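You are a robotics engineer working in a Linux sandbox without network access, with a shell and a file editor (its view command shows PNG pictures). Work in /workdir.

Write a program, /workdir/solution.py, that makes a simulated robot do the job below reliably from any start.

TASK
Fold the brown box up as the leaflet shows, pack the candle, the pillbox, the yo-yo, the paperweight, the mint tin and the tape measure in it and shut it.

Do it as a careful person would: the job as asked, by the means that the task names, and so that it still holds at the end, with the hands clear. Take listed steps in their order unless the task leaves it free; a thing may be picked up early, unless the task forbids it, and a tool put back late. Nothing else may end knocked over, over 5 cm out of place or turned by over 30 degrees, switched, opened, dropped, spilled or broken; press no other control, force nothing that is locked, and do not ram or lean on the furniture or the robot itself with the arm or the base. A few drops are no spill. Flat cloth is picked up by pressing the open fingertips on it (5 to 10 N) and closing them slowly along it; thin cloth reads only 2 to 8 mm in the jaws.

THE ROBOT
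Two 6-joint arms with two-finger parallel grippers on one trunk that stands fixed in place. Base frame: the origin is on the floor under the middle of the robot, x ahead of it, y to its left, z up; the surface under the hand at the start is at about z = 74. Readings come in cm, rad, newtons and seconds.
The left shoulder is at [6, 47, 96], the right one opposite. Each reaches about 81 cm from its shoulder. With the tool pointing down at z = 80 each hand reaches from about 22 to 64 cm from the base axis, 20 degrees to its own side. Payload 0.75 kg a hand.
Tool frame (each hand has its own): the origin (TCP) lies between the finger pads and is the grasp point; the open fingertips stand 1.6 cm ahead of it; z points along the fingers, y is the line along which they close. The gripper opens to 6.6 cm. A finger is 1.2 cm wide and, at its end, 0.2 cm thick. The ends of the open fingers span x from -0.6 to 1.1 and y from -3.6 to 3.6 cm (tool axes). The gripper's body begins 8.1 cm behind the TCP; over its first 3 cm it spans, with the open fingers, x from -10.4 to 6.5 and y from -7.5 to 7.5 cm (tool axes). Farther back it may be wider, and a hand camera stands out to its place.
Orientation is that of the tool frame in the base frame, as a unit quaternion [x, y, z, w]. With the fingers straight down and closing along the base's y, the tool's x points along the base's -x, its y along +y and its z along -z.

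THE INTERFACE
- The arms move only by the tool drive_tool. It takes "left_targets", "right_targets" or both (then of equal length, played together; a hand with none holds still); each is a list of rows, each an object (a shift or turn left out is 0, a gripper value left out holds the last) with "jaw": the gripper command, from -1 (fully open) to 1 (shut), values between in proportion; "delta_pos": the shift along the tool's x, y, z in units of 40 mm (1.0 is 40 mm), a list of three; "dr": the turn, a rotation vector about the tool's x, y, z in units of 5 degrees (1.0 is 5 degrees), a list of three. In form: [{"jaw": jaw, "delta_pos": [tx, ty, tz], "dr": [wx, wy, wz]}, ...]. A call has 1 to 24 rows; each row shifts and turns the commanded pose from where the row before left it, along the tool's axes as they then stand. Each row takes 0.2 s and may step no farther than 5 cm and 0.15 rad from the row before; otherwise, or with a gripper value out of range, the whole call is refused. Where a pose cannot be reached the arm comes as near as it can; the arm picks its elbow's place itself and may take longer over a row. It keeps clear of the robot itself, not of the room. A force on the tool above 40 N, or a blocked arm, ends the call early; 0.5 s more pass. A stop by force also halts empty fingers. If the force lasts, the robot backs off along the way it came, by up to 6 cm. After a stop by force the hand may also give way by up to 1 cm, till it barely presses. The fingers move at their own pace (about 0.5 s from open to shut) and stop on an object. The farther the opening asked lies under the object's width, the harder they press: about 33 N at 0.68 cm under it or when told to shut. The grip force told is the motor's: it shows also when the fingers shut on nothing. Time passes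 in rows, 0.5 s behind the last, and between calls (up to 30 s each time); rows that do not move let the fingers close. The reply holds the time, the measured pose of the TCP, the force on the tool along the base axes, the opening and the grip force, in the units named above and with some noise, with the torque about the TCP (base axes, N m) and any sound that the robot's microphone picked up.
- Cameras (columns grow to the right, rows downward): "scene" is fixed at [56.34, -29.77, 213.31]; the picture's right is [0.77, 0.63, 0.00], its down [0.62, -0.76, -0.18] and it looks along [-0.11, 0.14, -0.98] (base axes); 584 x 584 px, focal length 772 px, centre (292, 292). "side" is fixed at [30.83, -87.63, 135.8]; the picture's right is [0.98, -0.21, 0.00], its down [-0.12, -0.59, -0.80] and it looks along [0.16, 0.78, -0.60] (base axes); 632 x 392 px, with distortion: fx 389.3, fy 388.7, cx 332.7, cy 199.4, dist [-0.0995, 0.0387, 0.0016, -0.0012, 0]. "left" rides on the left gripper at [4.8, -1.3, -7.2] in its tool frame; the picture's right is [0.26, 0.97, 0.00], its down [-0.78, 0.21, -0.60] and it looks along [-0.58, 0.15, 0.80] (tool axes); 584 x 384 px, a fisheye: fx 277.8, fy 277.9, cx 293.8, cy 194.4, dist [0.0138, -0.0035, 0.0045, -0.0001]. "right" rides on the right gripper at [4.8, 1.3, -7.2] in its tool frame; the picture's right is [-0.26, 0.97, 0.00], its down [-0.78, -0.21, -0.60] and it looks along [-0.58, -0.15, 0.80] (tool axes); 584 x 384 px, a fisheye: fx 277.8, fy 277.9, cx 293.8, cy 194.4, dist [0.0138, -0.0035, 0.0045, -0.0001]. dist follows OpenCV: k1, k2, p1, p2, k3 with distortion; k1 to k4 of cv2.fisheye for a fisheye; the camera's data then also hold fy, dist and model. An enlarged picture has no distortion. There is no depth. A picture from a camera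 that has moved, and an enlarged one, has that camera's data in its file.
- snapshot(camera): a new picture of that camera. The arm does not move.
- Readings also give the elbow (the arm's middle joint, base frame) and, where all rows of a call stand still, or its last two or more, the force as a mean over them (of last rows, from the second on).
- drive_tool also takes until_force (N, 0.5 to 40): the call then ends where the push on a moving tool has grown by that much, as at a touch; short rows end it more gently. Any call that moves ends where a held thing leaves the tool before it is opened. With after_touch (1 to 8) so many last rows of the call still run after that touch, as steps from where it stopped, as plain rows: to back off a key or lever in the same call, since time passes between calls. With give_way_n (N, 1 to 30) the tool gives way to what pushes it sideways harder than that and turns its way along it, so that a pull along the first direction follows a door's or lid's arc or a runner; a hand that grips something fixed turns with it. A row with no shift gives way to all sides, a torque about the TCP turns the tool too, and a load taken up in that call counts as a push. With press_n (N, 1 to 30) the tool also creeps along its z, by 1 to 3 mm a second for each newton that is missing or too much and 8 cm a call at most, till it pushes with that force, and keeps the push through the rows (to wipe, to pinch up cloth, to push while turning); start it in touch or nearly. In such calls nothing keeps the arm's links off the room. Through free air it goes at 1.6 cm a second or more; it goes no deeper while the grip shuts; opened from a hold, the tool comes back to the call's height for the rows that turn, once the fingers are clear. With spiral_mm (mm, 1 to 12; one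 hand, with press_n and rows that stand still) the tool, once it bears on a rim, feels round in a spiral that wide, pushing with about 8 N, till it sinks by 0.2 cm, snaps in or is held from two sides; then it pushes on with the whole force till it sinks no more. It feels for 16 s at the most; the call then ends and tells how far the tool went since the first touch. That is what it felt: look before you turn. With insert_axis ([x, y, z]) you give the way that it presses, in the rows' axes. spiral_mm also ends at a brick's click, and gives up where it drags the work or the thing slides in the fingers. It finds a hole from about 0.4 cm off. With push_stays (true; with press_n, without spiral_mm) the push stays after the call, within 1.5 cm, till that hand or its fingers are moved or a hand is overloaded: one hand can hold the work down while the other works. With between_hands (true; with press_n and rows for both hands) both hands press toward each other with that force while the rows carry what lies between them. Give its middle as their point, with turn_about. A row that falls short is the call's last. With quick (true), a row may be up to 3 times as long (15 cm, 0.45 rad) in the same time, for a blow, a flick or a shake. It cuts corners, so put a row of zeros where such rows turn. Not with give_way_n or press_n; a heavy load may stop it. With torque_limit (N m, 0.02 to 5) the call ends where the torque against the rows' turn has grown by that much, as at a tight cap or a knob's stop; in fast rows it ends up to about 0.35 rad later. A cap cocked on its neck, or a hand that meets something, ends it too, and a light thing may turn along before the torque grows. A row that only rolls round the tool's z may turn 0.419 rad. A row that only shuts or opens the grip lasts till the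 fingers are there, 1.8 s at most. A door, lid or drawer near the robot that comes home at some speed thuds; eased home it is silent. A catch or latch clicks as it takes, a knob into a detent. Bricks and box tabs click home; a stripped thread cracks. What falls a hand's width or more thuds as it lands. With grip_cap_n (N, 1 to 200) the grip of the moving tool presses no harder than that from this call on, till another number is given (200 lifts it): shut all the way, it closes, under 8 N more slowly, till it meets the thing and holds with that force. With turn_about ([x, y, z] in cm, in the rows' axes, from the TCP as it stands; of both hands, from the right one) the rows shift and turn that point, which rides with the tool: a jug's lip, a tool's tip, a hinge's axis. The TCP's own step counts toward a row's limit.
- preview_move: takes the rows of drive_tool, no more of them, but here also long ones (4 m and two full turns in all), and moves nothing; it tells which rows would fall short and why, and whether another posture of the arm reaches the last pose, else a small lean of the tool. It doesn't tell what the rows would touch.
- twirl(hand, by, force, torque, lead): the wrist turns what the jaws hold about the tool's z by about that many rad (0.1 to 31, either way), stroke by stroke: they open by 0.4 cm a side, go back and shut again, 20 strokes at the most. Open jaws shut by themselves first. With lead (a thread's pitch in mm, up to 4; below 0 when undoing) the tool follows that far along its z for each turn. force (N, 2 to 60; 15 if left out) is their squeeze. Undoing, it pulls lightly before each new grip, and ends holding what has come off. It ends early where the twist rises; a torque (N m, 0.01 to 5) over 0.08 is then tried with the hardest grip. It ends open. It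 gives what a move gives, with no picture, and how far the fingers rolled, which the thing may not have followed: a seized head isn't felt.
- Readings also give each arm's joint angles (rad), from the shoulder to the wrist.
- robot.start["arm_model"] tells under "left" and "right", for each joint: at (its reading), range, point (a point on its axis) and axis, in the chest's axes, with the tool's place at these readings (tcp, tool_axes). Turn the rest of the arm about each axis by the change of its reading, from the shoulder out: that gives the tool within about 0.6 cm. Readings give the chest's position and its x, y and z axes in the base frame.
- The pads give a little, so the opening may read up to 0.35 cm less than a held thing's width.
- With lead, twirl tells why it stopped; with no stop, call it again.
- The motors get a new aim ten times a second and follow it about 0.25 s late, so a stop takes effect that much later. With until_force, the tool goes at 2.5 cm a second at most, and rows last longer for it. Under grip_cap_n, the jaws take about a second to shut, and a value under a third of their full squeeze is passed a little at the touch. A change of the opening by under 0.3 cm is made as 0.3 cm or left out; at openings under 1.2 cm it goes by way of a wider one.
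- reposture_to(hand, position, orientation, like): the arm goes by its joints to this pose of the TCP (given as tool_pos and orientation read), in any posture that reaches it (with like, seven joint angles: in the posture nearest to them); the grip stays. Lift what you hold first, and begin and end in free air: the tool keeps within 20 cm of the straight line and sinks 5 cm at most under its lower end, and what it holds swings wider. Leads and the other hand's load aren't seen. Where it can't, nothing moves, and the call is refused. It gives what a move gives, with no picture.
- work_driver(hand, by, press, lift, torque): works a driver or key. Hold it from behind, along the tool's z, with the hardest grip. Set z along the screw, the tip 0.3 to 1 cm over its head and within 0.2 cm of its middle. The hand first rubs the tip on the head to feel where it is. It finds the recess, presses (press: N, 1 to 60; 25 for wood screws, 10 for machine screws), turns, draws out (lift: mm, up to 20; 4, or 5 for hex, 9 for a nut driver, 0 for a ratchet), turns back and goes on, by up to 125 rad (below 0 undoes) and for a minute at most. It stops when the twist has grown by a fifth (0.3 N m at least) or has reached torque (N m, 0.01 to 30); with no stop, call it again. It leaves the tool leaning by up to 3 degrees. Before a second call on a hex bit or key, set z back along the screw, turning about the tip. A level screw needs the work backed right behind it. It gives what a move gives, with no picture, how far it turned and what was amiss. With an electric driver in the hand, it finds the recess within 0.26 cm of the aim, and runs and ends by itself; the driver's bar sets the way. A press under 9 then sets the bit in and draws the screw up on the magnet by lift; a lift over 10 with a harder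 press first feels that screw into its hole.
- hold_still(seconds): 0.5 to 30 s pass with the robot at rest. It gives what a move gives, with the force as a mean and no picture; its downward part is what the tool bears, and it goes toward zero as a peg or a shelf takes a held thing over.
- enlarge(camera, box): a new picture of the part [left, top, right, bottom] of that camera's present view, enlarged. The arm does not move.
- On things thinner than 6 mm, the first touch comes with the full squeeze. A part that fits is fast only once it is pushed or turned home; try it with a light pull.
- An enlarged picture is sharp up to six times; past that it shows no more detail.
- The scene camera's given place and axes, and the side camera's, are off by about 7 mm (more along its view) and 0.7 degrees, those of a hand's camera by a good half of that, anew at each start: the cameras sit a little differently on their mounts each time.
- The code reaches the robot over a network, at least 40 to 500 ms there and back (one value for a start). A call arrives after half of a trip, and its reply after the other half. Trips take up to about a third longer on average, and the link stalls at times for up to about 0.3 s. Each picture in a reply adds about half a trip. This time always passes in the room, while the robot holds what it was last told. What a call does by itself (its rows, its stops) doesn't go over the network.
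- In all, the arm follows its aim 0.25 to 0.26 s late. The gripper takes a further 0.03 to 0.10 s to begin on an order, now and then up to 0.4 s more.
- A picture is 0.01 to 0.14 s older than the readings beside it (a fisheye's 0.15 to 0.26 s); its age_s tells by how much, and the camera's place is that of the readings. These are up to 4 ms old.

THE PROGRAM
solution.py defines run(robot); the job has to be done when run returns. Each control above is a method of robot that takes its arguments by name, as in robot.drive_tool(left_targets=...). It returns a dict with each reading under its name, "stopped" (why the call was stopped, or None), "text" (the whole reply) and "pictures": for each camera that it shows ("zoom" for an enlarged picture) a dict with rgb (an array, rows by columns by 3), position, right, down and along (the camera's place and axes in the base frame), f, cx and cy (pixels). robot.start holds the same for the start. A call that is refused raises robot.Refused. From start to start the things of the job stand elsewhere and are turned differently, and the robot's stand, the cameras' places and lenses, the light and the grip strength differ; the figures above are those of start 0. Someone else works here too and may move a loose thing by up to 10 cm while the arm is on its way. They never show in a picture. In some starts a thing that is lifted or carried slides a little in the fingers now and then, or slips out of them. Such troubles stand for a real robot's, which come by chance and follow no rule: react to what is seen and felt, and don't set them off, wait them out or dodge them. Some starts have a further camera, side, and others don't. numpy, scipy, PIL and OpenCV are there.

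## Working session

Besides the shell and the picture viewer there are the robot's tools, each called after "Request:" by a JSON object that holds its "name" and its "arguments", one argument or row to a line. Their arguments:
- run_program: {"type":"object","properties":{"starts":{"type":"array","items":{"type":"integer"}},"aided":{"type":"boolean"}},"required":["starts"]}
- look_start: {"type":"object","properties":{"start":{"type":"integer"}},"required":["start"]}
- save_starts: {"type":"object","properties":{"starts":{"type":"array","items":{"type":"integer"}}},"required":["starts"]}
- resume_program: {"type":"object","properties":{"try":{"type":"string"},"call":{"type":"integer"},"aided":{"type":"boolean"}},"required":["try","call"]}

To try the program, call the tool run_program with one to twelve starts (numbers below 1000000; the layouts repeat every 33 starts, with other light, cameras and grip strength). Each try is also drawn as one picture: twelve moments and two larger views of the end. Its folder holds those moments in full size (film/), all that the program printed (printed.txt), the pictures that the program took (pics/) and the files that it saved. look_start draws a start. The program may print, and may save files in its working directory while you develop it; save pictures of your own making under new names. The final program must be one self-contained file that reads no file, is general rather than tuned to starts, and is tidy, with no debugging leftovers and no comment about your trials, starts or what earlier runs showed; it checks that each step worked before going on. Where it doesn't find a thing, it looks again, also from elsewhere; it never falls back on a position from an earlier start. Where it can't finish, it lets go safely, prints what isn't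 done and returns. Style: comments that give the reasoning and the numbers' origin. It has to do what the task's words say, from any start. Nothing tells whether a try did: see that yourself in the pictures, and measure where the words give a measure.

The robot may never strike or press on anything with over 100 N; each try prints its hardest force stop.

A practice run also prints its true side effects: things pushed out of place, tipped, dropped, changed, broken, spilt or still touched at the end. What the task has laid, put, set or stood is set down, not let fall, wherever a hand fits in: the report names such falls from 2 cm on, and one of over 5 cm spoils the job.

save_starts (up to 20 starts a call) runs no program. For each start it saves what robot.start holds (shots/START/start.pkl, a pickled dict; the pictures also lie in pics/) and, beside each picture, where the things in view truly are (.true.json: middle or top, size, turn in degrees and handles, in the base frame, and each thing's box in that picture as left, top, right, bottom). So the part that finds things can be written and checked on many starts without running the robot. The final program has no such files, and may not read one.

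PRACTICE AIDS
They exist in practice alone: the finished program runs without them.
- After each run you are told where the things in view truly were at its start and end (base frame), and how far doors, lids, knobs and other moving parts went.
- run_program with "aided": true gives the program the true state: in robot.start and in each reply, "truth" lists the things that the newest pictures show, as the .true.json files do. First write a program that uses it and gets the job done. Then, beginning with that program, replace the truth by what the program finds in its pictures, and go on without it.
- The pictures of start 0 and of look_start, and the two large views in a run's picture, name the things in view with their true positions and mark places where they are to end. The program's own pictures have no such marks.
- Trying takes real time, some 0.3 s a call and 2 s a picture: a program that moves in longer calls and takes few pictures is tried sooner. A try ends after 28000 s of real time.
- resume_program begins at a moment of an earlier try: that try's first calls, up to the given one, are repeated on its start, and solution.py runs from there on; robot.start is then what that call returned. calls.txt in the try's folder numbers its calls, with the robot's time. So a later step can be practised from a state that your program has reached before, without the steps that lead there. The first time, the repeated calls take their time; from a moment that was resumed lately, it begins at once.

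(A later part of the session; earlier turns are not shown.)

```bash
cd /workdir; cat s/g_steps.py
```

```text
# ------------------------------------------------------------------------------------------- folding steps
# All poses here are in the box frame. A step tells what room it needs, works, and is judged by the next look.

class Step:
    name = ""
    hinges = ()     # creases that the step may change a lot, in the order in which to look for them
    tries = 4

    def done(self, job):
        raise NotImplementedError

    def will_do(self, job):
        """Whether the job can go on although the tries are used up."""
        return False

    def needs(self, box):
        raise NotImplementedError

    def run(self, job):
        raise NotImplementedError


def blend(keys, count):
    """`count` + 1 rows spread evenly through a table of key rows."""
    places = np.linspace(0, len(keys) - 1, count + 1)
    return np.array([np.interp(places, range(len(keys)), column) for column in np.transpose(keys)]).T


def tipped(degrees):
    """Fingers pointing down and by this much toward the box's front."""
    return vec(0, sin(degrees), -cos(degrees))


class Pin:
    """A hand that holds the box down by pressing on a spot of it."""

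    def __init__(self, hand, spot, pitches, opening):
        # The fingers close across the box, which turns the hand's bulky side away from the other hand.
        self.need = Need(hand, {k: [hand_at(spot, tipped(k), SIDE[hand] * X, opening)] for k in pitches})

    def press(self, job, glance=False):
        arm, pose = job.arms[self.need.hand], self.need.ways[job.way(self.need)][0]
        job.hover(arm, pose, glance=glance)
        arm.line(job.world(pose), step=1.5)
        arm.bear(23)


class Flap(NamedTuple):
    hinge: np.ndarray
    out: np.ndarray
    length: float
    sign: int


FLAPS = {"far side": Flap(PANELS["far side"].hinge, X, 4.55, -1),
         "near side": Flap(PANELS["near side"].hinge, -X, 4.55, 1),
         "far wing": Flap(PANELS["far wing"].hinge, X, 3.79, -1),
         "near wing": Flap(PANELS["near wing"].hinge, -X, 3.79, 1),
         "tuck": Flap(PANELS["tuck"].hinge, -Y, 3.74, -1),
         "wall top": Flap(vec(0, 13.5, CARD / 2), Y, 4.62, 1)}      # its two creases act as one


def bend_of(box):
    return box.angles["wall top"] + box.angles["inner wall"]


class Fold(Step):
    """Fold a flap with one hand: the inner fingertip holds the card down, the outer finger folds."""
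    tries = 7
    ROLL = 48           # the hand rolls outward no farther, or its finger rail meets the table
    PAD_LEAN = 6        # a finger's inner face falls back from its tip by this angle

    def __init__(self, hinge, wanted, least, bend_to):
        """The flap is to rest at `wanted` degrees, for which it is bent to `bend_to`."""
        self.name, self.hinges, self.flap = f"folding the {hinge}", (hinge,), FLAPS[hinge]
        self.wanted, self.least, self.bend_to = wanted, least, bend_to
        flap, signs = self.flap, (self.flap.sign, -self.flap.sign)
        self.lifting = Need("right", {(sign, roll): [straddle(flap.hinge, flap.out, k, flap.length, sign)
                                                     for k in (0, roll / 2, roll)]
                                      for roll in (45, 40) for sign in signs})
        self.pinching = Need("right", {(sign, lean): [self.pinch_pose(*k, sign, lean) for k in (
            (1.5, 0, WIDE), (1.5, 24, 5.5), (1.5, self.ROLL, 5), (3.9, 0, WIDE), (3.9, self.ROLL, 1))]
            for sign in signs for lean in (0, 10, -10, 18, -18)})

    def angle(self, box):
        return bend_of(box) if self.hinges == ("wall top",) else box.angles[self.hinges[0]]

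    def done(self, job):
        return self.angle(job.box) >= self.wanted

    def will_do(self, job):
        return self.angle(job.box) >= self.least

    def lies_flat(self, box):
        return self.angle(box) < 9      # the edge is then too low for a pad to get under it

    def needs(self, box):
        return [self.lifting, self.pinching] if self.lies_flat(box) else [self.pinching]

    def run(self, job):
        (self.lift if self.lies_flat(job.box) else self.pinch)(job, job.right)

    def lift(self, job, arm):
        """Pinch the flat flap between its cut edge and the seam of its crease, and roll it up."""
        flap, (sign, top) = self.flap, job.way(self.lifting)
        width = min(flap.length + 2.1, WIDE)
        foot = flap.hinge + flap.out * (flap.length + 0.45) - UP * CARD / 2
        level = -np.degrees(CARD / width) - 0.5     # one tip on the table and one on the card

        def standing(height, roll):
            return straddle_outer(foot + UP * height, flap.out, roll, width, sign, width)

        job.hover(arm, standing(0, -6))
        arm.line(job.world(standing(0.6, -6)))
        arm.settle()
        arm.line(job.world(standing(-0.1, -6)), step=0.4)
        arm.push = -5 * UP
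        arm.line(job.world(standing(0, level)))
        arm.bear(26)
        held = arm.grip(0, cap=10)
        seam = foot - flap.out * (held + width) / 2 + UP * CARD
        arm.follow(job.world(straddle(seam + UP * 0.2 * max(sin(roll), 0), flap.out, roll, held, sign))
                   for roll in np.linspace(level, top, 8)[1:])
        arm.unload()
        arm.follow(job.world(straddle(seam + UP * 0.3, flap.out, roll, gap, sign, gap))
                   for roll, gap in blend([(top, held), (10, WIDE)], 4)[1:])

    def pinch_pose(self, inset, roll, width, sign, lean, opening=None, rise=0.0):
        tip = self.flap.hinge - self.flap.out * inset + UP * CARD / 2
        # A fingertip that rolls or leans stands on its edge or corner, a little higher.
        raised = tip + UP * (rise + 0.15 * sin(roll) + 0.6 * abs(sin(lean)))
        return straddle(raised, self.flap.out, roll, width, sign, opening).pitched(lean * sign, tip)

    def pinch_plan(self, inset, start):
        """Rows of flap angle, hand roll and opening that keep the flap's edge on one spot of the outer pad."""
        def outer_face(angle):      # root, direction and edge, seen from the inner fingertip
            way = vec(cos(angle), sin(angle))
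            root = vec(inset + way[1] * CARD / 2, -(way[0] + 1) * CARD / 2)
            return root, way, root + self.flap.length * way

        spot, roll, rows = min(outer_face(start)[2][1], 2.2), 0.0, []
        for angle in np.linspace(start, self.bend_to, int(max(self.bend_to - start, 0) / 5) + 2):
            edge = outer_face(min(angle, 125))[2]
            follows = np.arctan2(edge[1], edge[0]) - np.arcsin(min(spot / np.linalg.norm(edge), 0.99))
            roll = min(self.ROLL, max(roll, np.degrees(follows)))
            hand = np.array([(cos(roll), sin(roll)), (-sin(roll), cos(roll))])
            root, way, edge = (hand @ k for k in outer_face(angle))
            width = edge[0] - max(edge[1], 0) * np.tan(np.radians(self.PAD_LEAN))
            if root[1] < 0 < way[1] - 1e-3:     # past upright it is the fingertip that bears on the face
                width = max(width * (edge[1] > 0), root[0] - way[0] * root[1] / way[1])
            # With the flap nearly in line with the pinch, closing would only crush it.
            if rows and (width < 0.5 or (roll == self.ROLL and angle - roll < 42 and angle < 95)):
                break
            rows.append((angle, roll, width))
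        return np.array(rows)

    def pinch(self, job, arm):
        """Stand the inner fingertip inside the crease and close the outer finger over the raised flap."""
        sign, lean = job.way(self.pinching)
        start = min(self.angle(job.box), 100)
        inset = min(3.9, WIDE - 0.5 - self.flap.length * cos(start) - sin(start) * CARD / 2)
        plan = self.pinch_plan(inset, start)
        _, roll, width = plan[0]

        def pose(roll, width, opening, rise=0.0):
            return self.pinch_pose(inset, roll, width, sign, lean, opening, rise)

        job.hover(arm, pose(roll, WIDE, WIDE))
        arm.line(job.world(pose(roll, WIDE, WIDE, 0.5)))
        arm.settle(0.12, 2)
        arm.push = -5 * UP
        arm.line(job.world(pose(roll, WIDE, WIDE)))
        arm.bear(22)
        arm.cap = 10
        arm.follow(job.world(pose(roll, gap, asked)) for gap, asked in blend([(WIDE, WIDE), (width, width - 0.8)], 3)[1:])
        for first in range(1, len(plan), 6):
            part = plan[first:first + 6]
            arm.cap = 10 if part[0, 0] < 100 else 20
            arm.follow(job.world(pose(roll, width, max(width - (0.8 if angle < 100 else 0.3), 0)))
                       for angle, roll, width in part)
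            _, roll, width = part[-1]
            if arm.read("width") > width + 0.4:
                break
        arm.unload()
        arm.cap = 200
        arm.follow(job.world(pose(roll, gap, gap, 0.2))
                   for roll, gap in blend([(roll, arm.read("width")), (15, WIDE)], 8)[1:])


class Ear(Step):
    """Turn an ear in: one fingertip stands on the floor and the other swings the ear round it.

    The outer finger leans away at first so that it pushes low; a push at the top would fold the side over."""
    # Heading of the outer finger, roll, opening, share of the lean.
    SWING = blend([(-38, 6, 6.6, 1), (-20, 5, 6.3, 1), (0, 4, 5.3, 0.75), (18, 4, 3.9, 0.33), (33, 4, 2.5, 0),
                   (40, 4, 1.0, 0)], 20)

    def __init__(self, end, place):
        self.name, self.hinges = f"turning the {end} {place} ear in", (f"{end} side", f"{end} {place} ear")
        self.along, self.inward = (Y if place == "front" else -Y), -ENDS[end] * X
        self.tip = self.along * 5.8 - self.inward * (HALF_WIDTH - 2.2) + UP * CARD
        self.need = Need("right", {(lean, sign): [self.pose(row, lean, sign) for row in self.SWING[::4]]
                                   for lean in (24, 20) for sign in (1, -1)})

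    def pose(self, row, lean, sign, width=None):
        heading, roll, planned, share = row
        tip, width = self.tip + UP * 0.5 * sin(lean * share), width or planned
        pose = straddle(tip, self.along * cos(heading) + self.inward * sin(heading), roll, width, sign, width)
        return pose.pitched(-lean * share * sign * self.inward[0] * self.along[1], tip)

    def done(self, job):
        return job.box.angles[self.hinges[1]] >= 55

    def will_do(self, job):
        return job.box.angles[self.hinges[1]] >= 42

    def needs(self, box):
        return [self.need]

    def run(self, job):
        arm, way = job.right, job.way(self.need)
        start, aside = self.pose(self.SWING[0], *way), 0.3 * self.along - 1.1 * self.inward
        job.hover(arm, start.shifted(aside))
        arm.line(job.world(start.shifted(aside + 0.6 * UP)))
        arm.line(job.world(start.shifted(0.5 * UP)), step=0.6)
        arm.settle(0.15, 2)
        arm.push = -5 * UP
        arm.line(job.world(start))
        arm.bear(21)
        arm.cap = 8
        for last in range(4, len(self.SWING), 4):
            arm.follow(job.world(self.pose(row, *way)) for row in self.SWING[last - 3:last + 1])
            if arm.read("width") > self.SWING[last, 2] + 0.5:
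                break
        arm.follow(job.world(self.pose(self.SWING[last - k], *way, min(WIDE, self.SWING[last, 2] + k)))
                   for k in range(1, 5))
        arm.cap = 200


FRONT_HINGE = PANELS["front wall"].hinge


class RaiseFront(Step):
    """The left finger gets under the bent-up inner wall and swings the whole strip up; the right pins the floor.

    It pushes 7.8 cm from the hinge, since a shorter lever bends the wall's top crease instead."""
    name, hinges = "raising the front wall", ("front wall",)

    def __init__(self):
        self.pin = Pin("right", vec(4, -2, CARD), (20,), 4)
        self.need = Need("left", {(roll, pitch): [self.pose(*k, pitch) for k in [(11.4, 2.5, -40), (10, 0.5, -40)]
                                                  + self.stroke(roll)[4::2] + self.retreat(roll)]
                                  for pitch in (0, -8, 8) for roll in (-12, -26, -40)})

    @staticmethod
    def stroke(roll):
        """Fingertip from the hinge (y, z) and the hand's roll, which ends as given."""
        return [(8.2, 0.5, -40), (7.9, 1.6, -40)] + [(7.8 * cos(k), 7.8 * sin(k), end) for k, end
                                                     in np.linspace((22, -40), (106, roll), 7)]

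    @staticmethod
    def retreat(roll):
        return [(3, 7.8, min(roll, -25)), (6, 7.5, min(roll, -25)), (8, 12, -20)]

    @staticmethod
    def pose(y, z, roll, pitch):
        tip = FRONT_HINGE + vec(0, y, z)
        return straddle_outer(tip, Y, roll, 5.5, 1, 5.5).pitched(pitch, tip)

    def done(self, job):
        return job.box.angles["front wall"] >= 32

    def needs(self, box):
        return [self.pin.need, self.need]

    def run(self, job):
        arm, (roll, pitch) = job.left, job.way(self.need)
        end = max(job.box.front_profile()[0][2, 0], 7.5) + 0.7

        def through(*rows, step):
            arm.line(*(job.world(self.pose(*row, pitch)) for row in rows), step=step)

        self.pin.press(job, glance=True)
        job.hover(arm, self.pose(end + 1.5, 2.5, -40, pitch), glance=False)
        through((end + 1.5, 2.5, -40), (end, 0.5, -40), step=2.5)
        arm.settle()
        through(*self.stroke(roll), step=0.7)
        through(*self.retreat(roll), step=2.5)


class RollFront(Step):
    """The left hand tips the inner wall over and squeezes the roll shut, then presses its tabs into the slots.

    The right holds a side wall upright: its ear then stops the front wall at 90 degrees, as the roll needs."""
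    name, hinges = "rolling the inner wall into its slots", ("front wall",)
    # Inner fingertip from the hinge (y, z) and opening.
    OVER = [(3.5, 6.7, 4), (1.5, 7.3, 4), (-0.5, 7.4, 4)]
    DOWN = [(-2, 7.1, 4.3), (-3.1, 6.1, 4.8), (-3.5, 4.8, 5.2)]
    IN = [(-3.5, 3.4, 5.2), (-3.1, 2.4, 4.4), (-2.9, 2.2, 3.4)]
    # The tabs scrape over the floor, so the squeeze has to act low, yet with the fingertips off the floor.
    LOW = [(-2.5, 1.8, 2.8), (-2.4, 1.1, 2.8), (-2.4, 0.6, 2.8)]
    SQUEEZE = [(-2.4 + 0.2 * k, 0.6, 2.7 - 0.3 * k) for k in range(1, 9)]
    THICK = ROLL_TOP + CARD

    def __init__(self):
        self.holding = Need("right", {0: [self.hold(90), self.hold(90).shifted(5 * UP)]})
        keys = [(7, 6.3, 4), self.OVER[-1], self.IN[0], self.LOW[-1], self.SQUEEZE[-1]]
        self.need = Need("left", {pitch: [self.pose(*k, pitch) for k in keys] for pitch in (0, -6, 6, -12, 12)})
        self.pressing = Need("left", {(k, sign): [hand_at(vec(0, HALF_DEPTH - 0.5, RIM), tipped(-k), sign * X, 5)]
                                      for k in (0, 10) for sign in (-1, 1)})
        self.presses = 0

    @staticmethod
    def hold(angle):
        return hand_at(PANELS["near side"].hinge - 4 * Y + 1.8 * vec(-cos(angle), 0, sin(angle)), -UP, X)

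    def pose(self, y, z, opening, pitch, x=-2.0):
        tip = FRONT_HINGE + vec(x, y, z + 0.5 * abs(sin(pitch)))
        return straddle(tip, Y, 0, max(opening, self.THICK), 1, opening).pitched(pitch, tip)

    def done(self, job):
        return job.box.rolled and job.rig.clicks >= 2
< truncated lines 325-330 >
...ed]

    def run(self, job):
        arm, pitch, x = job.left, job.way(self.need), -2.0
        if job.box.rolled:
            # A tab that stayed out is worked on from right above it.
            self.presses += 1
            x = 4.0 * (-1) ** self.presses
            job.hover(arm, self.pose(*self.LOW[0], pitch, x))
            arm.line(job.world(self.pose(*self.LOW[0], pitch, x)))
        else:
            job.rig.clicks = 0
            self.roll(job, pitch)
        if self.squeeze(job, pitch, x) and job.rig.clicks < 2:
            self.seat(job, x * (self.presses > 0))

    def through(self, job, rows, pitch, push, x=-2.0):
        job.left.push = job.box.R @ vec(*push)
        job.left.line(*(job.world(self.pose(*row, pitch, x)) for row in rows), step=0.6)

    def roll(self, job, pitch):
        holder, arm = job.right, job.left
        side = self.hold(job.box.angles["near side"]).opened(3.5)
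        job.hover(holder, side)
        holder.line(job.world(side))
        holder.settle(0.15, 2)
        holder.grip(0)
        holder.line(job.world(self.hold(90)), step=1)
        holder.settle(0.15, 2)
        holder.push = -4 * UP
        holder.stay()
        (_, corner, end), _ = job.box.front_profile()
        if bend_of(job.box) < 65:
            start, over, down = (end[0] + 1.6, end[1] - 1.2, 4), self.OVER, self.DOWN
        else:       # a strip that sprang back from an earlier try already hangs over the box
            touch = corner + unit(end - corner) * 3.3
            start, over, down = (touch[0], touch[1] + 1.2, 5.2), [], [(-1.5, 5.8, 5.2), (-3, 4.6, 5.2)]
        job.hover(arm, self.pose(*start, pitch), rise=4, glance=False)
        arm.line(job.world(self.pose(*start, pitch)))
        arm.settle(0.2, 2)
        self.through(job, over, pitch, (0, -1.5, 0))
        for rows, push in ((down[:2], (0, -1, -3)), (down[2:] + self.IN[:1], (0, 0, -3)), (self.IN[1:], (0, 0, -3))):
            self.through(job, rows, pitch, push)
            if arm.pose().p[2] > arm.goal.p[2] + 1.1:
                self.leave(job, pitch)
                raise Snag("the inner wall does not go down")
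        holder.unload()
        holder.grip(4)

    def squeeze(self, job, pitch, x):
        """Returns whether the roll closed."""
        arm = job.left
        self.through(job, self.LOW, pitch, (0, 0, -3), x)
        for force in (8, 14):
            if arm.pose().p[2] > arm.goal.p[2] + 0.4:
                self.through(job, self.LOW[-1:], pitch, (0, 0, -force), x)
        self.through(job, self.SQUEEZE, pitch, (0, 0, 0), x)
        upright, closed = arm.goal, False
        for _ in range(5):
            # Rocking the hand lifts the inner wall off the floor a little, which frees the tabs.
            arm.line(upright.turned(turn(job.box.R @ X, -12), upright.tips), upright, step=0.8)
            closed = arm.grip(0) < self.THICK + 0.03
            if closed:
                # The squeeze has drawn the box to the hand.
                drawn = job.box.local(arm.pose().tips)[1] - (HALF_DEPTH - ROLL_TOP / 2)
                job.box = job.box.folded(ROLLED).moved(job.box.point(drawn * Y), job.box.yaw)
                break
        self.leave(job, pitch, x)
        return closed

    def leave(self, job, pitch, x=-2.0):
        """Open wide enough for the whole strip, which would wedge between the pads if it sprang back."""
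        height = max(job.box.local(job.left.pose().tips)[2], 1.0)
        job.left.push = np.zeros(3)
        job.left.line(*(eased(job.left.hand, job.world(self.pose(y, z, opening, pitch, x)), spare=-0.25)
                        for y, z, opening in ((-2.6, height, 4), (-5, height + 0.5, WIDE), (-4, 9, WIDE))), step=1.2)

    def seat(self, job, x):
        """Press on the roll with the fingertips' broad side across it."""
        arm, on_top = job.left, self.pressing.ways[job.way(self.pressing)][0].shifted(x * X)
        on_top = on_top.shifted(-0.28 * on_top.R[:, 0])     # the middle of a fingertip lies off the tool's axis
        job.hover(arm, on_top, rise=3, glance=False)
        arm.line(job.world(on_top.shifted(1.2 * UP)))
        arm.settle(0.12, 2)
        arm.line(job.world(on_top), step=0.5)
        for force in (18, 24, 30):
            arm.bear(force)
            if job.rig.clicks >= 2:
                break


class BackEars(Step):
    """Squeeze the back ears flat against the sides so that they rest square; half-way in they jam the back wall."""
    name, hinges = "squaring the back ears", ("far back ear", "near back ear")

    def __init__(self):
        self.pin = Pin("left", vec(0, 3, CARD), (-15, -22, -5), 3)
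        self.need = Need("right", {0: [self.pose(end, 2.6, y, 4.5) for end in ENDS for y in (-12, -6.4)]})

    @staticmethod
    def pose(end, inside, y, width):
        """The inner fingertip stands `inside` the side wall's crease."""
        return hand_at(vec(ENDS[end] * (HALF_WIDTH - inside + width / 2), y, 1.8), tipped(20), X, width)

    @staticmethod
    def open_ends(box, wanted):
        return [end for end in ENDS if box.angles[f"{end} back ear"] < wanted]

    def done(self, job):
        return not self.open_ends(job.box, 82)

    def will_do(self, job):
        return not self.open_ends(job.box, 72)

    def needs(self, box):
        return [self.pin.need, self.need]

    def run(self, job):
        arm, squeeze = job.right, blend([(2.6, -7, 4.5), (0.2, -6.4, 0.4)], 6)
        self.pin.press(job, glance=True)
        for end in self.open_ends(job.box, 82):
            job.hover(arm, self.pose(end, 2.6, -12, 4.5), glance=False)
            arm.line(job.world(self.pose(end, 2.6, -12, 4.5)))
            arm.settle(0.15, 2)
            arm.line(job.world(self.pose(end, *squeeze[0])), step=1)
            arm.cap = 15
            arm.follow(job.world(self.pose(end, *row)) for row in squeeze[1:])
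            arm.grip(0, cap=15)
            arm.follow([job.world(self.pose(end, *row)) for row in squeeze[::-1]]
                       + arm.straight(job.world(self.pose(end, 2.6, -10.5, 4.5)), step=0.6,
                                      start=job.world(self.pose(end, *squeeze[0]))))
            arm.cap = 200


BACK_HINGE = PANELS["back wall"].hinge


class RaiseBack(Step):
    """Swing back wall and lid upright by a wing, while the left hand pins the floor; they rest at about 30 degrees."""
    name, hinges = "raising the back wall", ("back wall",)

    def __init__(self):
        self.pin = Pin("left", vec(0, 3, CARD), (-15, -22, -5), 3)
        self.need = Need("right", {end: [self.pose(end, k) for k in (0, 45, 93)] for end in ENDS})

    @staticmethod
    def pose(end, angle):
        """The hand turns less than the wing, which slides round between the pads."""
        grip = BACK_HINGE + turn(X, -angle) @ (PANELS[f"{end} wing"].hinge + vec(0, 0.3, 1.55) - BACK_HINGE)
        return hand_at(grip, tipped(25 - 0.65 * angle), X)

    def done(self, job):
        return job.box.angles["back wall"] >= 22

    def needs(self, box):
        return [self.pin.need, self.need]

    def run(self, job):
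        arm, end, start = job.right, job.way(self.need), job.box.angles["back wall"]
        self.pin.press(job, glance=True)
        grip = self.pose(end, start).opened(3)
        job.hover(arm, grip.shifted(-4 * grip.R[:, 2]), rise=3, glance=False)
        arm.line(job.world(grip.shifted(-4 * grip.R[:, 2])), job.world(grip))
        arm.settle(0.15, 2)
        arm.grip(0, cap=10)
        arm.follow(job.world(self.pose(end, k)) for k in np.r_[np.linspace(start, 93, 22), np.linspace(93, 42, 12)])
        arm.grip(3)
        arm.line(arm.goal.shifted(-7 * arm.goal.R[:, 2]))


def on_lid(back, lid, along, out=0.0):
    """The point `along` from the lid's hinge and `out` from its outer face, at these angles of back wall and lid."""
    way, outward = vec(0, -cos(back + lid), sin(back + lid)), vec(0, -sin(back + lid), -cos(back + lid))
    return BACK_HINGE + BACK_WALL * vec(0, -cos(back), sin(back)) + along * way + (out + CARD / 2) * outward


class Shut(Step):
    """The right hand pushes the lid over while the left pins the box. Then the right backs the box, and the left
    takes the lid's front corner between its fingertips and steers the tuck in.

    The tuck has to be steered because it is left sprung: its push on the front wall is all that holds the lid."""
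    name, hinges = "shutting the lid", ("back wall",)
    # Back wall, lid, where the front fingertip pushes, the hand's tilt and opening. In the last row the rear
    # fingertip has come to lie against the back wall.
    SWING = np.array([(25, 0, 15, 55, 1), (60, 4, 13.5, 55, 1), (88, 10, 11, 50, 2), (89, 35, 7, 45, 4.5),
                      (89, 55, 5, 42, 5.9), (89, 66, 5, 38.5, 5.95)])
    BACK, TUCK = 89, 110        # the tuck's edge clears the front wall by 1 cm at this angle

    def __init__(self):
        self.pin = Pin("left", vec(0, HALF_DEPTH - 0.3, RIM + 0.3), (-45,), 3)
        self.pushing = Need("right", {sign: [self.behind(self.SWING[0], sign)] + [self.pusher(*k, sign)
                                                                                 for k in self.SWING[1:]]
                                      for sign in (1, -1)})
        self.steering = Need("left", {sign: [self.presser(66, -5, 6, sign, 2), self.nest(72, 45, sign),
                                             self.nest(81, self.TUCK, sign), self.presser(91, -12, 5, sign)]
                                      for sign in (1, -1)})

    @staticmethod
    def pusher(back, lid, along, tilt, opening, sign, off=0.0):
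        return straddle(on_lid(back, lid, along, off), -Y, -tilt, opening, sign, opening)

    def behind(self, row, sign):
        return self.pusher(*row, sign, 1.5).shifted(-6 * Y)

    def presser(self, lid, roll, opening, sign, off=0.0):
        return straddle(on_lid(self.BACK, lid, LID - 2, off), Y, roll, opening, sign, opening)

    def nest(self, lid, tuck, sign):
        """One fingertip on the lid and the other on the tuck, 2.3 cm from its crease."""
        u, n = 2.3 * vec(cos(tuck), -sin(tuck)) + CARD / 2 * vec(sin(tuck), cos(tuck) - 1)
        _, y, z = on_lid(self.BACK, lid, LID + u, n) - on_lid(self.BACK, lid, LID - 2)
        return self.presser(lid, np.degrees(np.arctan2(z, y)), np.hypot(y, z), sign)

    @staticmethod
    def slope(box):
        return box.angles["back wall"] + box.angles["lid"]

    def done(self, job):
        return self.slope(job.box) >= 175

    def needs(self, box):
        return [self.pin.need, self.pushing, self.steering]

    def run(self, job):
        if self.slope(job.box) > 162:       # the tuck is in, but not right down
            sign = job.way(self.steering)
            job.hover(job.left, self.presser(81, -12, 5.5, sign), rise=3)
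            self.press_home(job, sign)
        else:
            self.swing_over(job, job.right, job.way(self.pushing))
        job.rig.call("hold_still", seconds=20)      # a lid that is not held springs open in this time

    def swing_over(self, job, arm, sign):
        back, lid = job.box.angles["back wall"], job.box.angles["lid"]
        slopes = self.SWING[:, :2].sum(1)
        start = [np.interp(min(back + lid, 120), slopes, column) for column in self.SWING.T[2:]]
        keys = [(back, lid, *start)] + [(b, max(k, lid), *rest) for b, k, *rest in self.SWING if b + k > back + lid]
        swing = [job.world(self.pusher(*row, sign)) for a, b in zip(keys, keys[1:])
                 for row in blend([a, b], int((sum(b[:2]) - sum(a[:2])) / 5) + 2)[1:]]
        self.pin.press(job, glance=True)
        job.hover(arm, self.behind(keys[0], sign), rise=4, glance=False)
        behind = job.world(self.behind(keys[0], sign))
        arm.line(behind, job.world(self.pusher(*keys[0], sign, 1)))
        try:
            arm.follow(swing)
            arm.settle(0.1, 2)
            self.steer(job, job.left, job.way(self.steering))
        except Snag:
            # Let go of, the lid would spring against the hand and shove the box, so it is eased open again.
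            job.left.back_off()
            reached = np.argmin([np.linalg.norm(pose.p - arm.pose().p) for pose in swing])
            arm.follow(swing[reached::-1])
            arm.line(behind)
            job.box = job.box.folded({"back wall": 45, "lid": 30})
            raise
        arm.line(arm.goal.shifted(-4 * arm.goal.R[:, 2]))

    def steer(self, job, arm, sign):
        arm.unload()
        arm.line(arm.goal.shifted(job.box.R @ vec(0, 7, 5)))
        clear = self.presser(66, -5, 6, sign, 2)
        arm.travel(job.world(clear.shifted(vec(0, 6, 1))), 10)
        arm.line(job.world(clear))
        arm.settle(0.15, 2)
        arm.line(job.world(self.presser(72, -5, 6, sign)), step=0.6)
        job.note("taken")
        start = np.clip(job.box.angles["tuck"] - 12, 30, 70)
        arm.line(job.world(self.nest(72, start, sign)), step=0.6)
        arm.follow(job.world(self.nest(72, tuck, sign)) for tuck in np.linspace(start, self.TUCK, 12))
        arm.settle(0.1, 2)
        job.note("nested")
        arm.follow(job.world(self.nest(lid, self.TUCK, sign)) for lid in np.arange(73, 82))
        job.note("in")
        arm.line(job.world(self.presser(81, -12, 3, sign)), job.world(self.presser(81, -12, 5.5, sign)), step=0.6)
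        self.press_home(job, sign)

    def press_home(self, job, sign):
        job.left.line(job.world(self.presser(91, -12, 5.5, sign)), step=0.4)
        job.note("down")
        job.rig.call("hold_still", seconds=10)      # the creases settle in this time
        job.left.line(job.world(self.presser(91, -12, 5.5, sign, 3)), step=0.6)
        job.note("left off")


class Carry:
    """Take the box to another place: by a side wall that stands, or by pressing on the floor and sliding it."""

    def __init__(self, box):
        ways = {}
        for end, s in ENDS.items():
            angle = box.angles[f"{end} side"]
            grip = PANELS[f"{end} side"].hinge + 2.5 * vec(s * cos(angle), 0, sin(angle))
            ways.update({("grip", end, k): [hand_at(grip, -UP, k * X, 3)] for k in (-1, 1) if angle > 62})
        spots = (0,) if box.angles["far side"] > 20 else (-5, -11, 2)
        ways.update({("press", y, k): [hand_at(vec(0, y, CARD), -UP, turn(UP, k) @ Y, WIDE)]
                     for y in spots for k in (0, 90, -90)})
        self.need = Need("right", ways)

    def run(self, job, place):
        arm, ways = job.right, self.need.ways
        both = Places(job.room, np.array([job.box.origin, place.origin]), vec(job.box.yaw, place.yaw))
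        way = max(ways, key=lambda k: min(both.ease("right", ways[k]).min(), 0.5))
        pose = ways[way][0]
        job.hover(arm, pose)
        arm.line(job.world(pose), step=1.5)
        if way[0] == "grip":
            arm.grip(0)
        else:
            arm.bear(22)
        job.box = place
        arm.line(job.world(pose.opened(None)), step=1)
        arm.unload()
        arm.grip(pose.opening)
```

```bash
cd /workdir; cat s/b_arms.py s/f_room.py
```

```text
# -------------------------------------------------------------------------------------------------- motion

class Snag(Exception):
    """A move ended early; the step backs off, looks and tries again."""


class Unfinished(Exception):
    """A step cannot be done."""


class Rig:
    """The robot, its newest readings and its two arms."""

    def __init__(self, robot):
        self.robot, self.reply, self.clicks = robot, robot.start, 0
        self.right, self.left = Arm(self, "right"), Arm(self, "left")
        self.arms = (self.right, self.left)

    def call(self, control, **arguments):
        self.reply = {**self.reply, **getattr(self.robot, control)(**arguments)}      # pictures come without readings
        for line in re.findall(r"heard:.*", self.reply["text"]):
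            self.clicks += line.count("click")
        return self.reply

    def picture(self, camera, part=None):
        if part is None:
            picture = self.call("snapshot", camera=camera)["pictures"][camera]
        else:
            picture = self.call("enlarge", camera=camera, box=[int(k) for k in part])["pictures"]["zoom"]
        return Camera(picture, self.bodies())

    def bodies(self):
        return np.concatenate([arm.body() for arm in self.arms])


class Arm:
    """Moves a hand to true poses: it allows for the joints' zero errors, their friction and the wanted push."""

    def __init__(self, rig, hand):
        self.rig, self.hand = rig, hand
        self.zero = np.zeros(6)         # true joint angles less their readings
        self.mount = np.zeros(6)        # error of the hand camera's given place and axes
        self.way = np.zeros(6)          # side of its dead band that each joint stands on, -1 to 1
        self.trim = np.zeros(3)         # shift of the aim that the last goal turned out to need
        self.push = np.zeros(3)         # force to exert, base axes
        self.opening, self.cap, self.cap_sent = WIDE, 200, 200
        self.sent = self.command()      # the commanded pose, from which rows count
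        self.goal, self.aimed = self.pose(), self.joints()
        self.in_step = True             # whether `sent` is known to be what the robot holds
        self.loaded = False             # whether it carries a thing

    def read(self, name):
        return self.rig.reply[f"{self.hand}_{name}"]

    def reading(self):
        return Pose(vec(*self.read("tool_pos")), Rotation.from_quat(self.read("orientation")).as_matrix())

    def joints(self):
        return vec(*self.read("joint angles"))[[0, 1, 3, 4, 5, 6]]      # the third reading is no real joint

    def pose(self):
        """The true pose; the tool reading adds the digits that the rounded joint readings lack."""
        q = self.joints()
        return forward(self.hand, q + self.zero).shifted(self.reading().p - forward(self.hand, q).p)

    def command(self):
        """The commanded pose, as the readings betray it: the hand hangs below it, 0.13 cm less for each newton."""
        here = self.reading()
        q = inverse(self.hand, here.p, here.R)
        return forward(self.hand, q - sag_of(self.hand, q)).shifted(-0.13 * self.read("ft_force")[2] * UP)

    def body(self):
        return body_of(self.hand, self.joints() + self.zero, self.read("width"))

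    def solve(self, pose):
        q = inverse(self.hand, pose.p, pose.R)
        if np.isnan(q).any():
            raise Snag(f"a pose is out of the {self.hand} arm's reach")
        return q

    def aim(self, pose):
        """The pose to command so that the hand comes to `pose` and pushes as asked."""
        q = self.solve(pose.shifted(self.trim))
        self.way = np.clip(self.way + (q - self.aimed) / 0.0012, -1, 1)
        p, _, points, axes = linkage(self.hand, q)
        give = SOFTNESS * (np.cross(axes, p - points) @ self.push) / 100
        # While pressing, the shoulder's dead band must stay taken up toward the push, or the push is lost.
        self.way[1] = np.clip(self.way[1] + give[1] / 0.003, -1, 1)
        sag = sag_of(self.hand, q)
        friction = (DEAD_BAND + DEAD_BAND_PER_SAG * abs(sag)) * self.way
        self.goal, self.aimed = pose.opened(None), q
        return forward(self.hand, q - self.zero - sag + friction + give)

    def rows_to(self, pose, quick):
        aim = self.aim(pose)
        if pose.opening is not None:
            self.opening = pose.opening
        shift, twist = aim.p - self.sent.p, rotation_vector(self.sent.R.T @ aim.R)
        count = int(max(np.linalg.norm(shift) / 4.8, np.linalg.norm(twist) / 0.148) / (3 if quick else 1)) + 1
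        rows = [{"jaw": float(np.clip(1 - 2 * self.opening / WIDE, -1, 1)),
                 "delta_pos": list((self.sent.R @ spin(twist * k / count)).T @ shift / count / 4),
                 "dr": list(np.degrees(twist) / count / 5)} for k in range(count)]
        self.sent = aim
        return rows

    def follow(self, poses, quick=False):
        """Pass through the poses, about one to a row."""
        poses = list(poses)
        for pose in poses:
            self.solve(pose.shifted(self.trim))
        while poses:
            rows, owners = [], []
            while poses and len(rows) < 20:
                more = self.rows_to(poses[0], quick)
                rows += more
                owners += [poses.pop(0)] * len(more)
            for first in range(0, len(rows), 24):
                row = self.send(rows[first:first + 24], quick)
                if row is not None:
                    poses = owners[first + row:] + poses
                    self.aimed = self.joints() + self.zero
                    break

    def send(self, rows, quick):
        """Run the rows. Returns the row to go on from if a harmless stop broke them off."""
        options = {"quick": True} if quick else {}
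        if self.cap != self.cap_sent:
            options["grip_cap_n"] = self.cap_sent = self.cap
        reply = self.rig.call("drive_tool", **{f"{self.hand}_targets": rows}, **options)
        if not reply["stopped"]:
            if "out of reach" in reply["text"]:
                self.in_step = False
                raise Snag(f"the {self.hand} hand fell short")
            return None
        # Any stop sets the command of both hands to where they stand, and so ends their pushes.
        for arm in self.rig.arms:
            arm.sent = arm.command()
        if "left the tool" in reply["stopped"] and not self.loaded:
            # A flap that slides out of a pinch is part of folding it.
            for arm in self.rig.arms:
                if arm is not self and arm.push.any():
                    arm.stay()
            return int(re.search(r"row (\d+)", reply["stopped"])[1]) - 1
        for arm in self.rig.arms:
            arm.stand()
        raise Snag(re.split(r"[;(]", reply["stopped"].split(": ", 1)[-1])[0].strip())

    def stand(self):
        """Take the present pose as the goal."""
        self.goal, self.aimed = self.pose(), self.joints() + self.zero
        self.push, self.trim = np.zeros(3), np.zeros(3)

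    def straight(self, *stops, step=3.0, start=None):
        """Poses on straight lines through the stops."""
        poses, last = [], start or self.goal
        for stop in stops:
            shift, twist = stop.p - last.p, rotation_vector(last.R.T @ stop.R)
            count = int(max(np.linalg.norm(shift) / step, np.linalg.norm(twist) / min(0.11, step / 20))) + 1
            poses += [Pose(last.p + shift * k, last.R @ spin(twist * k), stop.opening)
                      for k in np.arange(1, count + 1) / count]
            last = stop
        return poses

    def line(self, *stops, step=3.0):
        self.follow(self.straight(*stops, step=step))

    def travel(self, pose, height=9.0):
        """Go up till the fingertips are `height` over the table, across by the joints, and down to `pose`."""
        def lifted(k):
            return eased(self.hand, k.shifted(UP * max(0.0, TABLE + height - k.tips[2])), spare=-0.25)

        start, end = lifted(self.goal), lifted(pose)
        self.trim = self.trim / 2
        a, b = self.solve(start), self.solve(end)
        count = int(max(abs(b - a)[:3].sum() / 0.1, abs(b - a)[3:].max() / 0.3)) + 1
        across = [forward(self.hand, a + (b - a) * k / count).opened(pose.opening) for k in range(1, count + 1)]
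        # Quick rows cut corners unless a still row stands in each; the last lets the arm come to rest.
        rise = self.straight(start) + [start] if np.linalg.norm(start.p - self.goal.p) > 0.3 else []
        drop = [end] + self.straight(pose, start=end) if np.linalg.norm(end.p - pose.p) > 0.3 else []
        self.follow(rise + across + drop + [pose], quick=True)

    def stay(self, rows=1):
        self.follow([self.goal] * rows)

    def settle(self, within=0.1, tries=3):
        """Close the gap that friction leaves between goal and pose."""
        for _ in range(tries):
            gap = self.goal.p - self.pose().p
            if np.linalg.norm(gap) <= within:
                return
            self.trim = np.clip(self.trim + 0.8 * gap, -0.7, 0.7)       # a larger gap is a contact, not friction
            self.stay()

    def bear(self, reading):
        """Press down till the force reads so much; about 10 N of that is the shoulder's friction."""
        self.push = -UP * max(reading - 14, 4)
        self.stay(2)
        for _ in range(4):
            if self.pose().p[2] < self.goal.p[2] - 0.9:
                raise Snag("the fingertips found nothing to press on")
            missing = reading - self.read("ft_force")[2]
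            if missing < 2.5:
                return
            self.push = self.push - UP * min(missing, 13) * 0.9
            self.stay(2)

    def unload(self):
        """End the push before the hand moves on, or it would drag the card along."""
        if self.push.any():
            self.push = np.zeros(3)
            self.stay(2)

    def grip(self, opening, cap=200):
        self.opening, self.cap = opening, cap
        self.stay(2)
        return self.read("width")

    def back_off(self):
        """Let go and draw the fingers out along their own length, from wherever a move ended."""
        self.stand()
        here = self.pose()
        if here.tips[2] < TABLE + 14:
            self.grip(min(self.read("width") + 1.5, WIDE))
            out = here.shifted(-3 * here.R[:, 2])
            self.line(eased(self.hand, out), eased(self.hand, out.shifted(7 * UP)))
        if not self.in_step:
            # A row that fell short leaves the command unknown; a move by the joints sets it to the reading.
            here = self.reading()
            self.rig.call("reposture_to", hand=self.hand, position=list(here.p + UP),
                          orientation=list(Rotation.from_matrix(here.R).as_quat()), like=self.read("joint angles"))
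            self.sent, self.in_step = self.command(), True
            self.stand()


# ------------------------------------------------------------------------------------------ the table's map

CARD_WARMTH = 0.46      # how much warmer card is than the grey table, under any light
BOARD_TOP, THING_TOP, BASKET_TOP = 0.9, 3.6, 7.6       # heights over the table


def neutral_of(view, seen):
    """Warmth and lightness of the table, the commonest bright and colourless surface in a view."""
    warm, light = warmth(view)[seen], lightness(view)[seen]
    plain = (abs(warm) < 0.25) & (light > np.percentile(light, 35))
    counts, edges = np.histogram(warm[plain], 25, (-0.25, 0.25))
    common = plain & (abs(warm - edges[counts.argmax()] - 0.01) < 0.03)
    return np.median(warm[common]), np.median(light[common])


def find_box(camera, box, turns):
    """Slide the box's silhouette over the card-coloured parts of the table, turned by each of `turns`."""
    grid = Grid((0, -90), (90, 45), 0.5)
    view, seen = grid.view(camera, TABLE), ~camera.misses(grid.points(TABLE))
    neutral, table_light = neutral_of(view, seen)
    card = np.clip((warmth(view) - neutral) / CARD_WARMTH * 2 - 1, -1, 1)
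    card[~seen | ((card < 0) & (lightness(view) < table_light - 0.7))] = 0      # the robot hides what lies there
    patch = Grid(box.origin[:2] - 40, box.origin[:2] + 40.1, grid.cell)
    shape = box.cast(camera.p, unit(patch.points(TABLE) - camera.p))[1] >= 0
    rim = morph(shape, cv2.MORPH_DILATE, 4) & ~shape
    # The rim weighs as much as the shape, so a stretch of wooden floor scores nothing.
    template = (shape / shape.sum() - rim / rim.sum()).astype(np.float32)
    best = (-np.inf,)
    for angle in turns:
        turned = cv2.warpAffine(template, cv2.getRotationMatrix2D((80, 80), -float(angle), 1), (161, 161))
        score = cv2.filter2D(card.astype(np.float32), -1, turned, borderType=cv2.BORDER_CONSTANT)
        cell = np.unravel_index(score.argmax(), score.shape)
        best = max(best, (score[cell], *grid.xy[cell], angle))
    score, x, y, angle = best
    return box.moved((x, y, TABLE), (box.yaw + angle + 180) % 360 - 180), score


def parts_of(mask):
    """The connected parts of a mask, largest first."""
    count, labels, stats, _ = cv2.connectedComponentsWithStats(mask.astype(np.uint8))
    return [labels == k for k in sorted(range(1, count), key=lambda k: -stats[k, cv2.CC_STAT_AREA])]


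def filled(shape, corners):
    return cv2.fillPoly(np.zeros(shape, np.uint8), [np.round(corners).astype(np.int32)], 1) > 0


def points_of(mask):
    return cv2.findNonZero(mask.astype(np.uint8))


class Room:
    """Where the table ends and how high the things on it stand."""
    LEVELS = vec(0, 1.6, 4.2, 6.2, 8.3, 11, 15, 20)

    def __init__(self, cameras, blank):
        """The pictures differ in where the arms stand; the brightest of them shows each spot."""
        grid = self.grid = Grid((5, -85), (90, 65), 0.4)
        views = np.array([grid.view(camera, TABLE) for camera in cameras])
        behind = np.array([camera.misses(grid.points(TABLE)) for camera in cameras])
        brightest = (np.array([blur(lightness(view), 2) for view in views]) - 9 * behind).argmax(0)
        view, seen = np.take_along_axis(views, brightest[None, ..., None], 0)[0], ~behind.all(0)
        neutral, table_light = neutral_of(view, seen)
        warm, light = blur(warmth(view), 1) - neutral, lightness(view) - table_light
        on_blank = morph(panel_under(blank.local(grid.points(TABLE))[..., :2]) >= 0, cv2.MORPH_DILATE, 5)

        blue = parts_of(morph(seen & (warm < -0.25), cv2.MORPH_CLOSE, 1))
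        if not blue:
            raise Unfinished("the board is not in view")
        board = filled(seen.shape, cv2.boxPoints(cv2.minAreaRect(points_of(blue[0]))))
        self.off_board = grid.distance_to(board)
        open_ground = morph(seen, cv2.MORPH_ERODE, 2) & ~on_blank & (self.off_board > 1.5)

        # The table's near edge is the line that best parts its grey from the wooden floor and the robot's stand.
        near = open_ground & (abs(grid.xy[..., 1]) < 45) & (grid.xy[..., 0] < 55)
        votes, lines = np.where((abs(warm) < 0.12) & (light > -0.45), 1, -1)[near], []
        for heading in range(-70, 71, 2):
            inward = vec(cos(heading), sin(heading))
            below, marks = np.histogram(grid.xy[near] @ inward, np.arange(0, 40, grid.cell), weights=votes)
            lines.append((np.cumsum(below).min() + votes[grid.xy[near] @ inward < 0].sum(),
                          marks[np.cumsum(below).argmin() + 1], *inward))
        self.edge = vec(*min(lines)[1:])

        # Leaflet and baskets are cream-coloured, a little warmer than the table even where that is shaded.
        standing = open_ground & (abs(warm) > 0.055) & (self.support(grid.xy) > 2)
        self.height = np.select([self.off_board < -1.8, board], [THING_TOP, BOARD_TOP], 0.0)
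        brown = morph(warm > 0.2, cv2.MORPH_OPEN, 2)
        for part in parts_of(morph(morph(standing, cv2.MORPH_OPEN, 1), cv2.MORPH_CLOSE, 2)):
            if part.sum() * grid.cell ** 2 > 25:
                part = filled(part.shape, cv2.convexHull(points_of(part)))
                if len(parts_of(part & brown)) > 4:
                    # The leaflet, known by its many drawings, leans back: it rises by 1.3 cm a cm at most.
                    self.height[part] = (1 + 1.3 * grid.cell * np.cumsum(part, axis=1))[part]
                else:
                    self.height[morph(part, cv2.MORPH_DILATE, 3)] = BASKET_TOP
        self.clear = np.array([grid.distance_to(self.height > max(level - 0.6, 0)) for level in self.LEVELS])

    def support(self, points):
        """How far inside the table's edge the points lie."""
        return points[..., :2] @ self.edge[1:] - self.edge[0]

    def clearance(self, points):
        """Level distance from each point to the nearest thing that stands as high."""
        level = np.clip(np.searchsorted(self.LEVELS, points[..., 2] - TABLE, "right") - 1, 0, None)
        cells = np.clip(np.round(self.grid.cells(points)), 0, vec(*self.height.shape[::-1]) - 1).astype(int)
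        return self.clear[level, cells[..., 1], cells[..., 0]]

    def ease(self, hand, p, R):
        return np.minimum(ease(hand, p, R), self.clearance(outline_of(p, R)).min(-1) - 0.8)


class Need(NamedTuple):
    """What a step asks of one arm: any one of the ways, each a few key poses in the box frame."""
    hand: str
    ways: dict


class Places:
    """Many places for the box, judged all at once."""

    def __init__(self, room, origins, yaws):
        self.room, self.origins, self.yaws = room, origins, yaws
        self.R = turn(UP, yaws)

    def points(self, local):
        return self.origins[:, None] + local @ np.swapaxes(self.R, 1, 2)

    def only(self, chosen):
        return Places(self.room, self.origins[chosen], self.yaws[chosen])

    def footing(self, box):
        """Room round the box; its floor and side walls have to lie on the table."""
        clear = self.room.clearance(self.points(box.local(box.edges()[::4]))).min(1) - 0.6
        reach = HALF_WIDTH + (4.2 if box.angles["near side"] < 50 else 0)
        feet = [(-reach, 0, 0)] + [(-9, y, 0) for y in (-8, 8)] + [(-7, -26, 0)]
        return np.minimum(clear, self.room.support(self.points(np.array(feet))).min(1))

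    def ease(self, hand, poses):
        p = self.points(np.array([pose.p for pose in poses]))
        return self.room.ease(hand, p, self.R[:, None] @ np.array([pose.R for pose in poses])).min(1)

    def suit(self, needs):
        worst = np.full(len(self.yaws), 9.0)
        for need in needs:
            worst = np.minimum(worst, np.max([self.ease(need.hand, poses) for poses in need.ways.values()], 0))
        return worst


def place_of(room, box):
    return Places(room, box.origin[None], vec(box.yaw))


def best_way(room, box, need):
    """The first way that has room enough, or else the roomiest."""
    here = place_of(room, box)
    return max(need.ways, key=lambda way: min(here.ease(need.hand, need.ways[way])[0], 0.5))


def better_place(room, box, needs, later, mover):
    """Where to move the box for `needs`, with an eye on `later`; None if it is as well off where it is."""
    here = place_of(room, box)
    now = here.suit(needs)[0]
    if now >= 0:
        return None
    x, y, yaw = (k.ravel() for k in np.meshgrid(np.arange(26, 50.0), np.arange(-38, -4.0), np.arange(-60, 36, 4.0)))
    places = Places(room, np.c_[x, y, np.full_like(x, TABLE)], yaw)
    least = min(here.footing(box)[0], 0.3) - 0.3
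    for share in (1, 0.75, 0.5, 0.25):      # the way there has to be as free as the place itself
        on_the_way = Places(room, box.origin + (places.origins - box.origin) * share,
                            box.yaw + (places.yaws - box.yaw) * share)
        places = places.only(on_the_way.footing(box) >= least)
        if not len(places.yaws):
            return None
    suit = np.minimum(places.suit(needs + [mover]), places.footing(box) + 1)
    trip = np.linalg.norm(places.origins - box.origin, axis=1) + abs(places.yaws - box.yaw) / 4
    best = np.argmax(np.minimum(suit, 1.5) + 0.3 * np.clip(places.suit(later), -4, 1) - 0.02 * trip)
    return box.moved(places.origins[best], places.yaws[best]) if suit[best] > now + 0.3 else None
```

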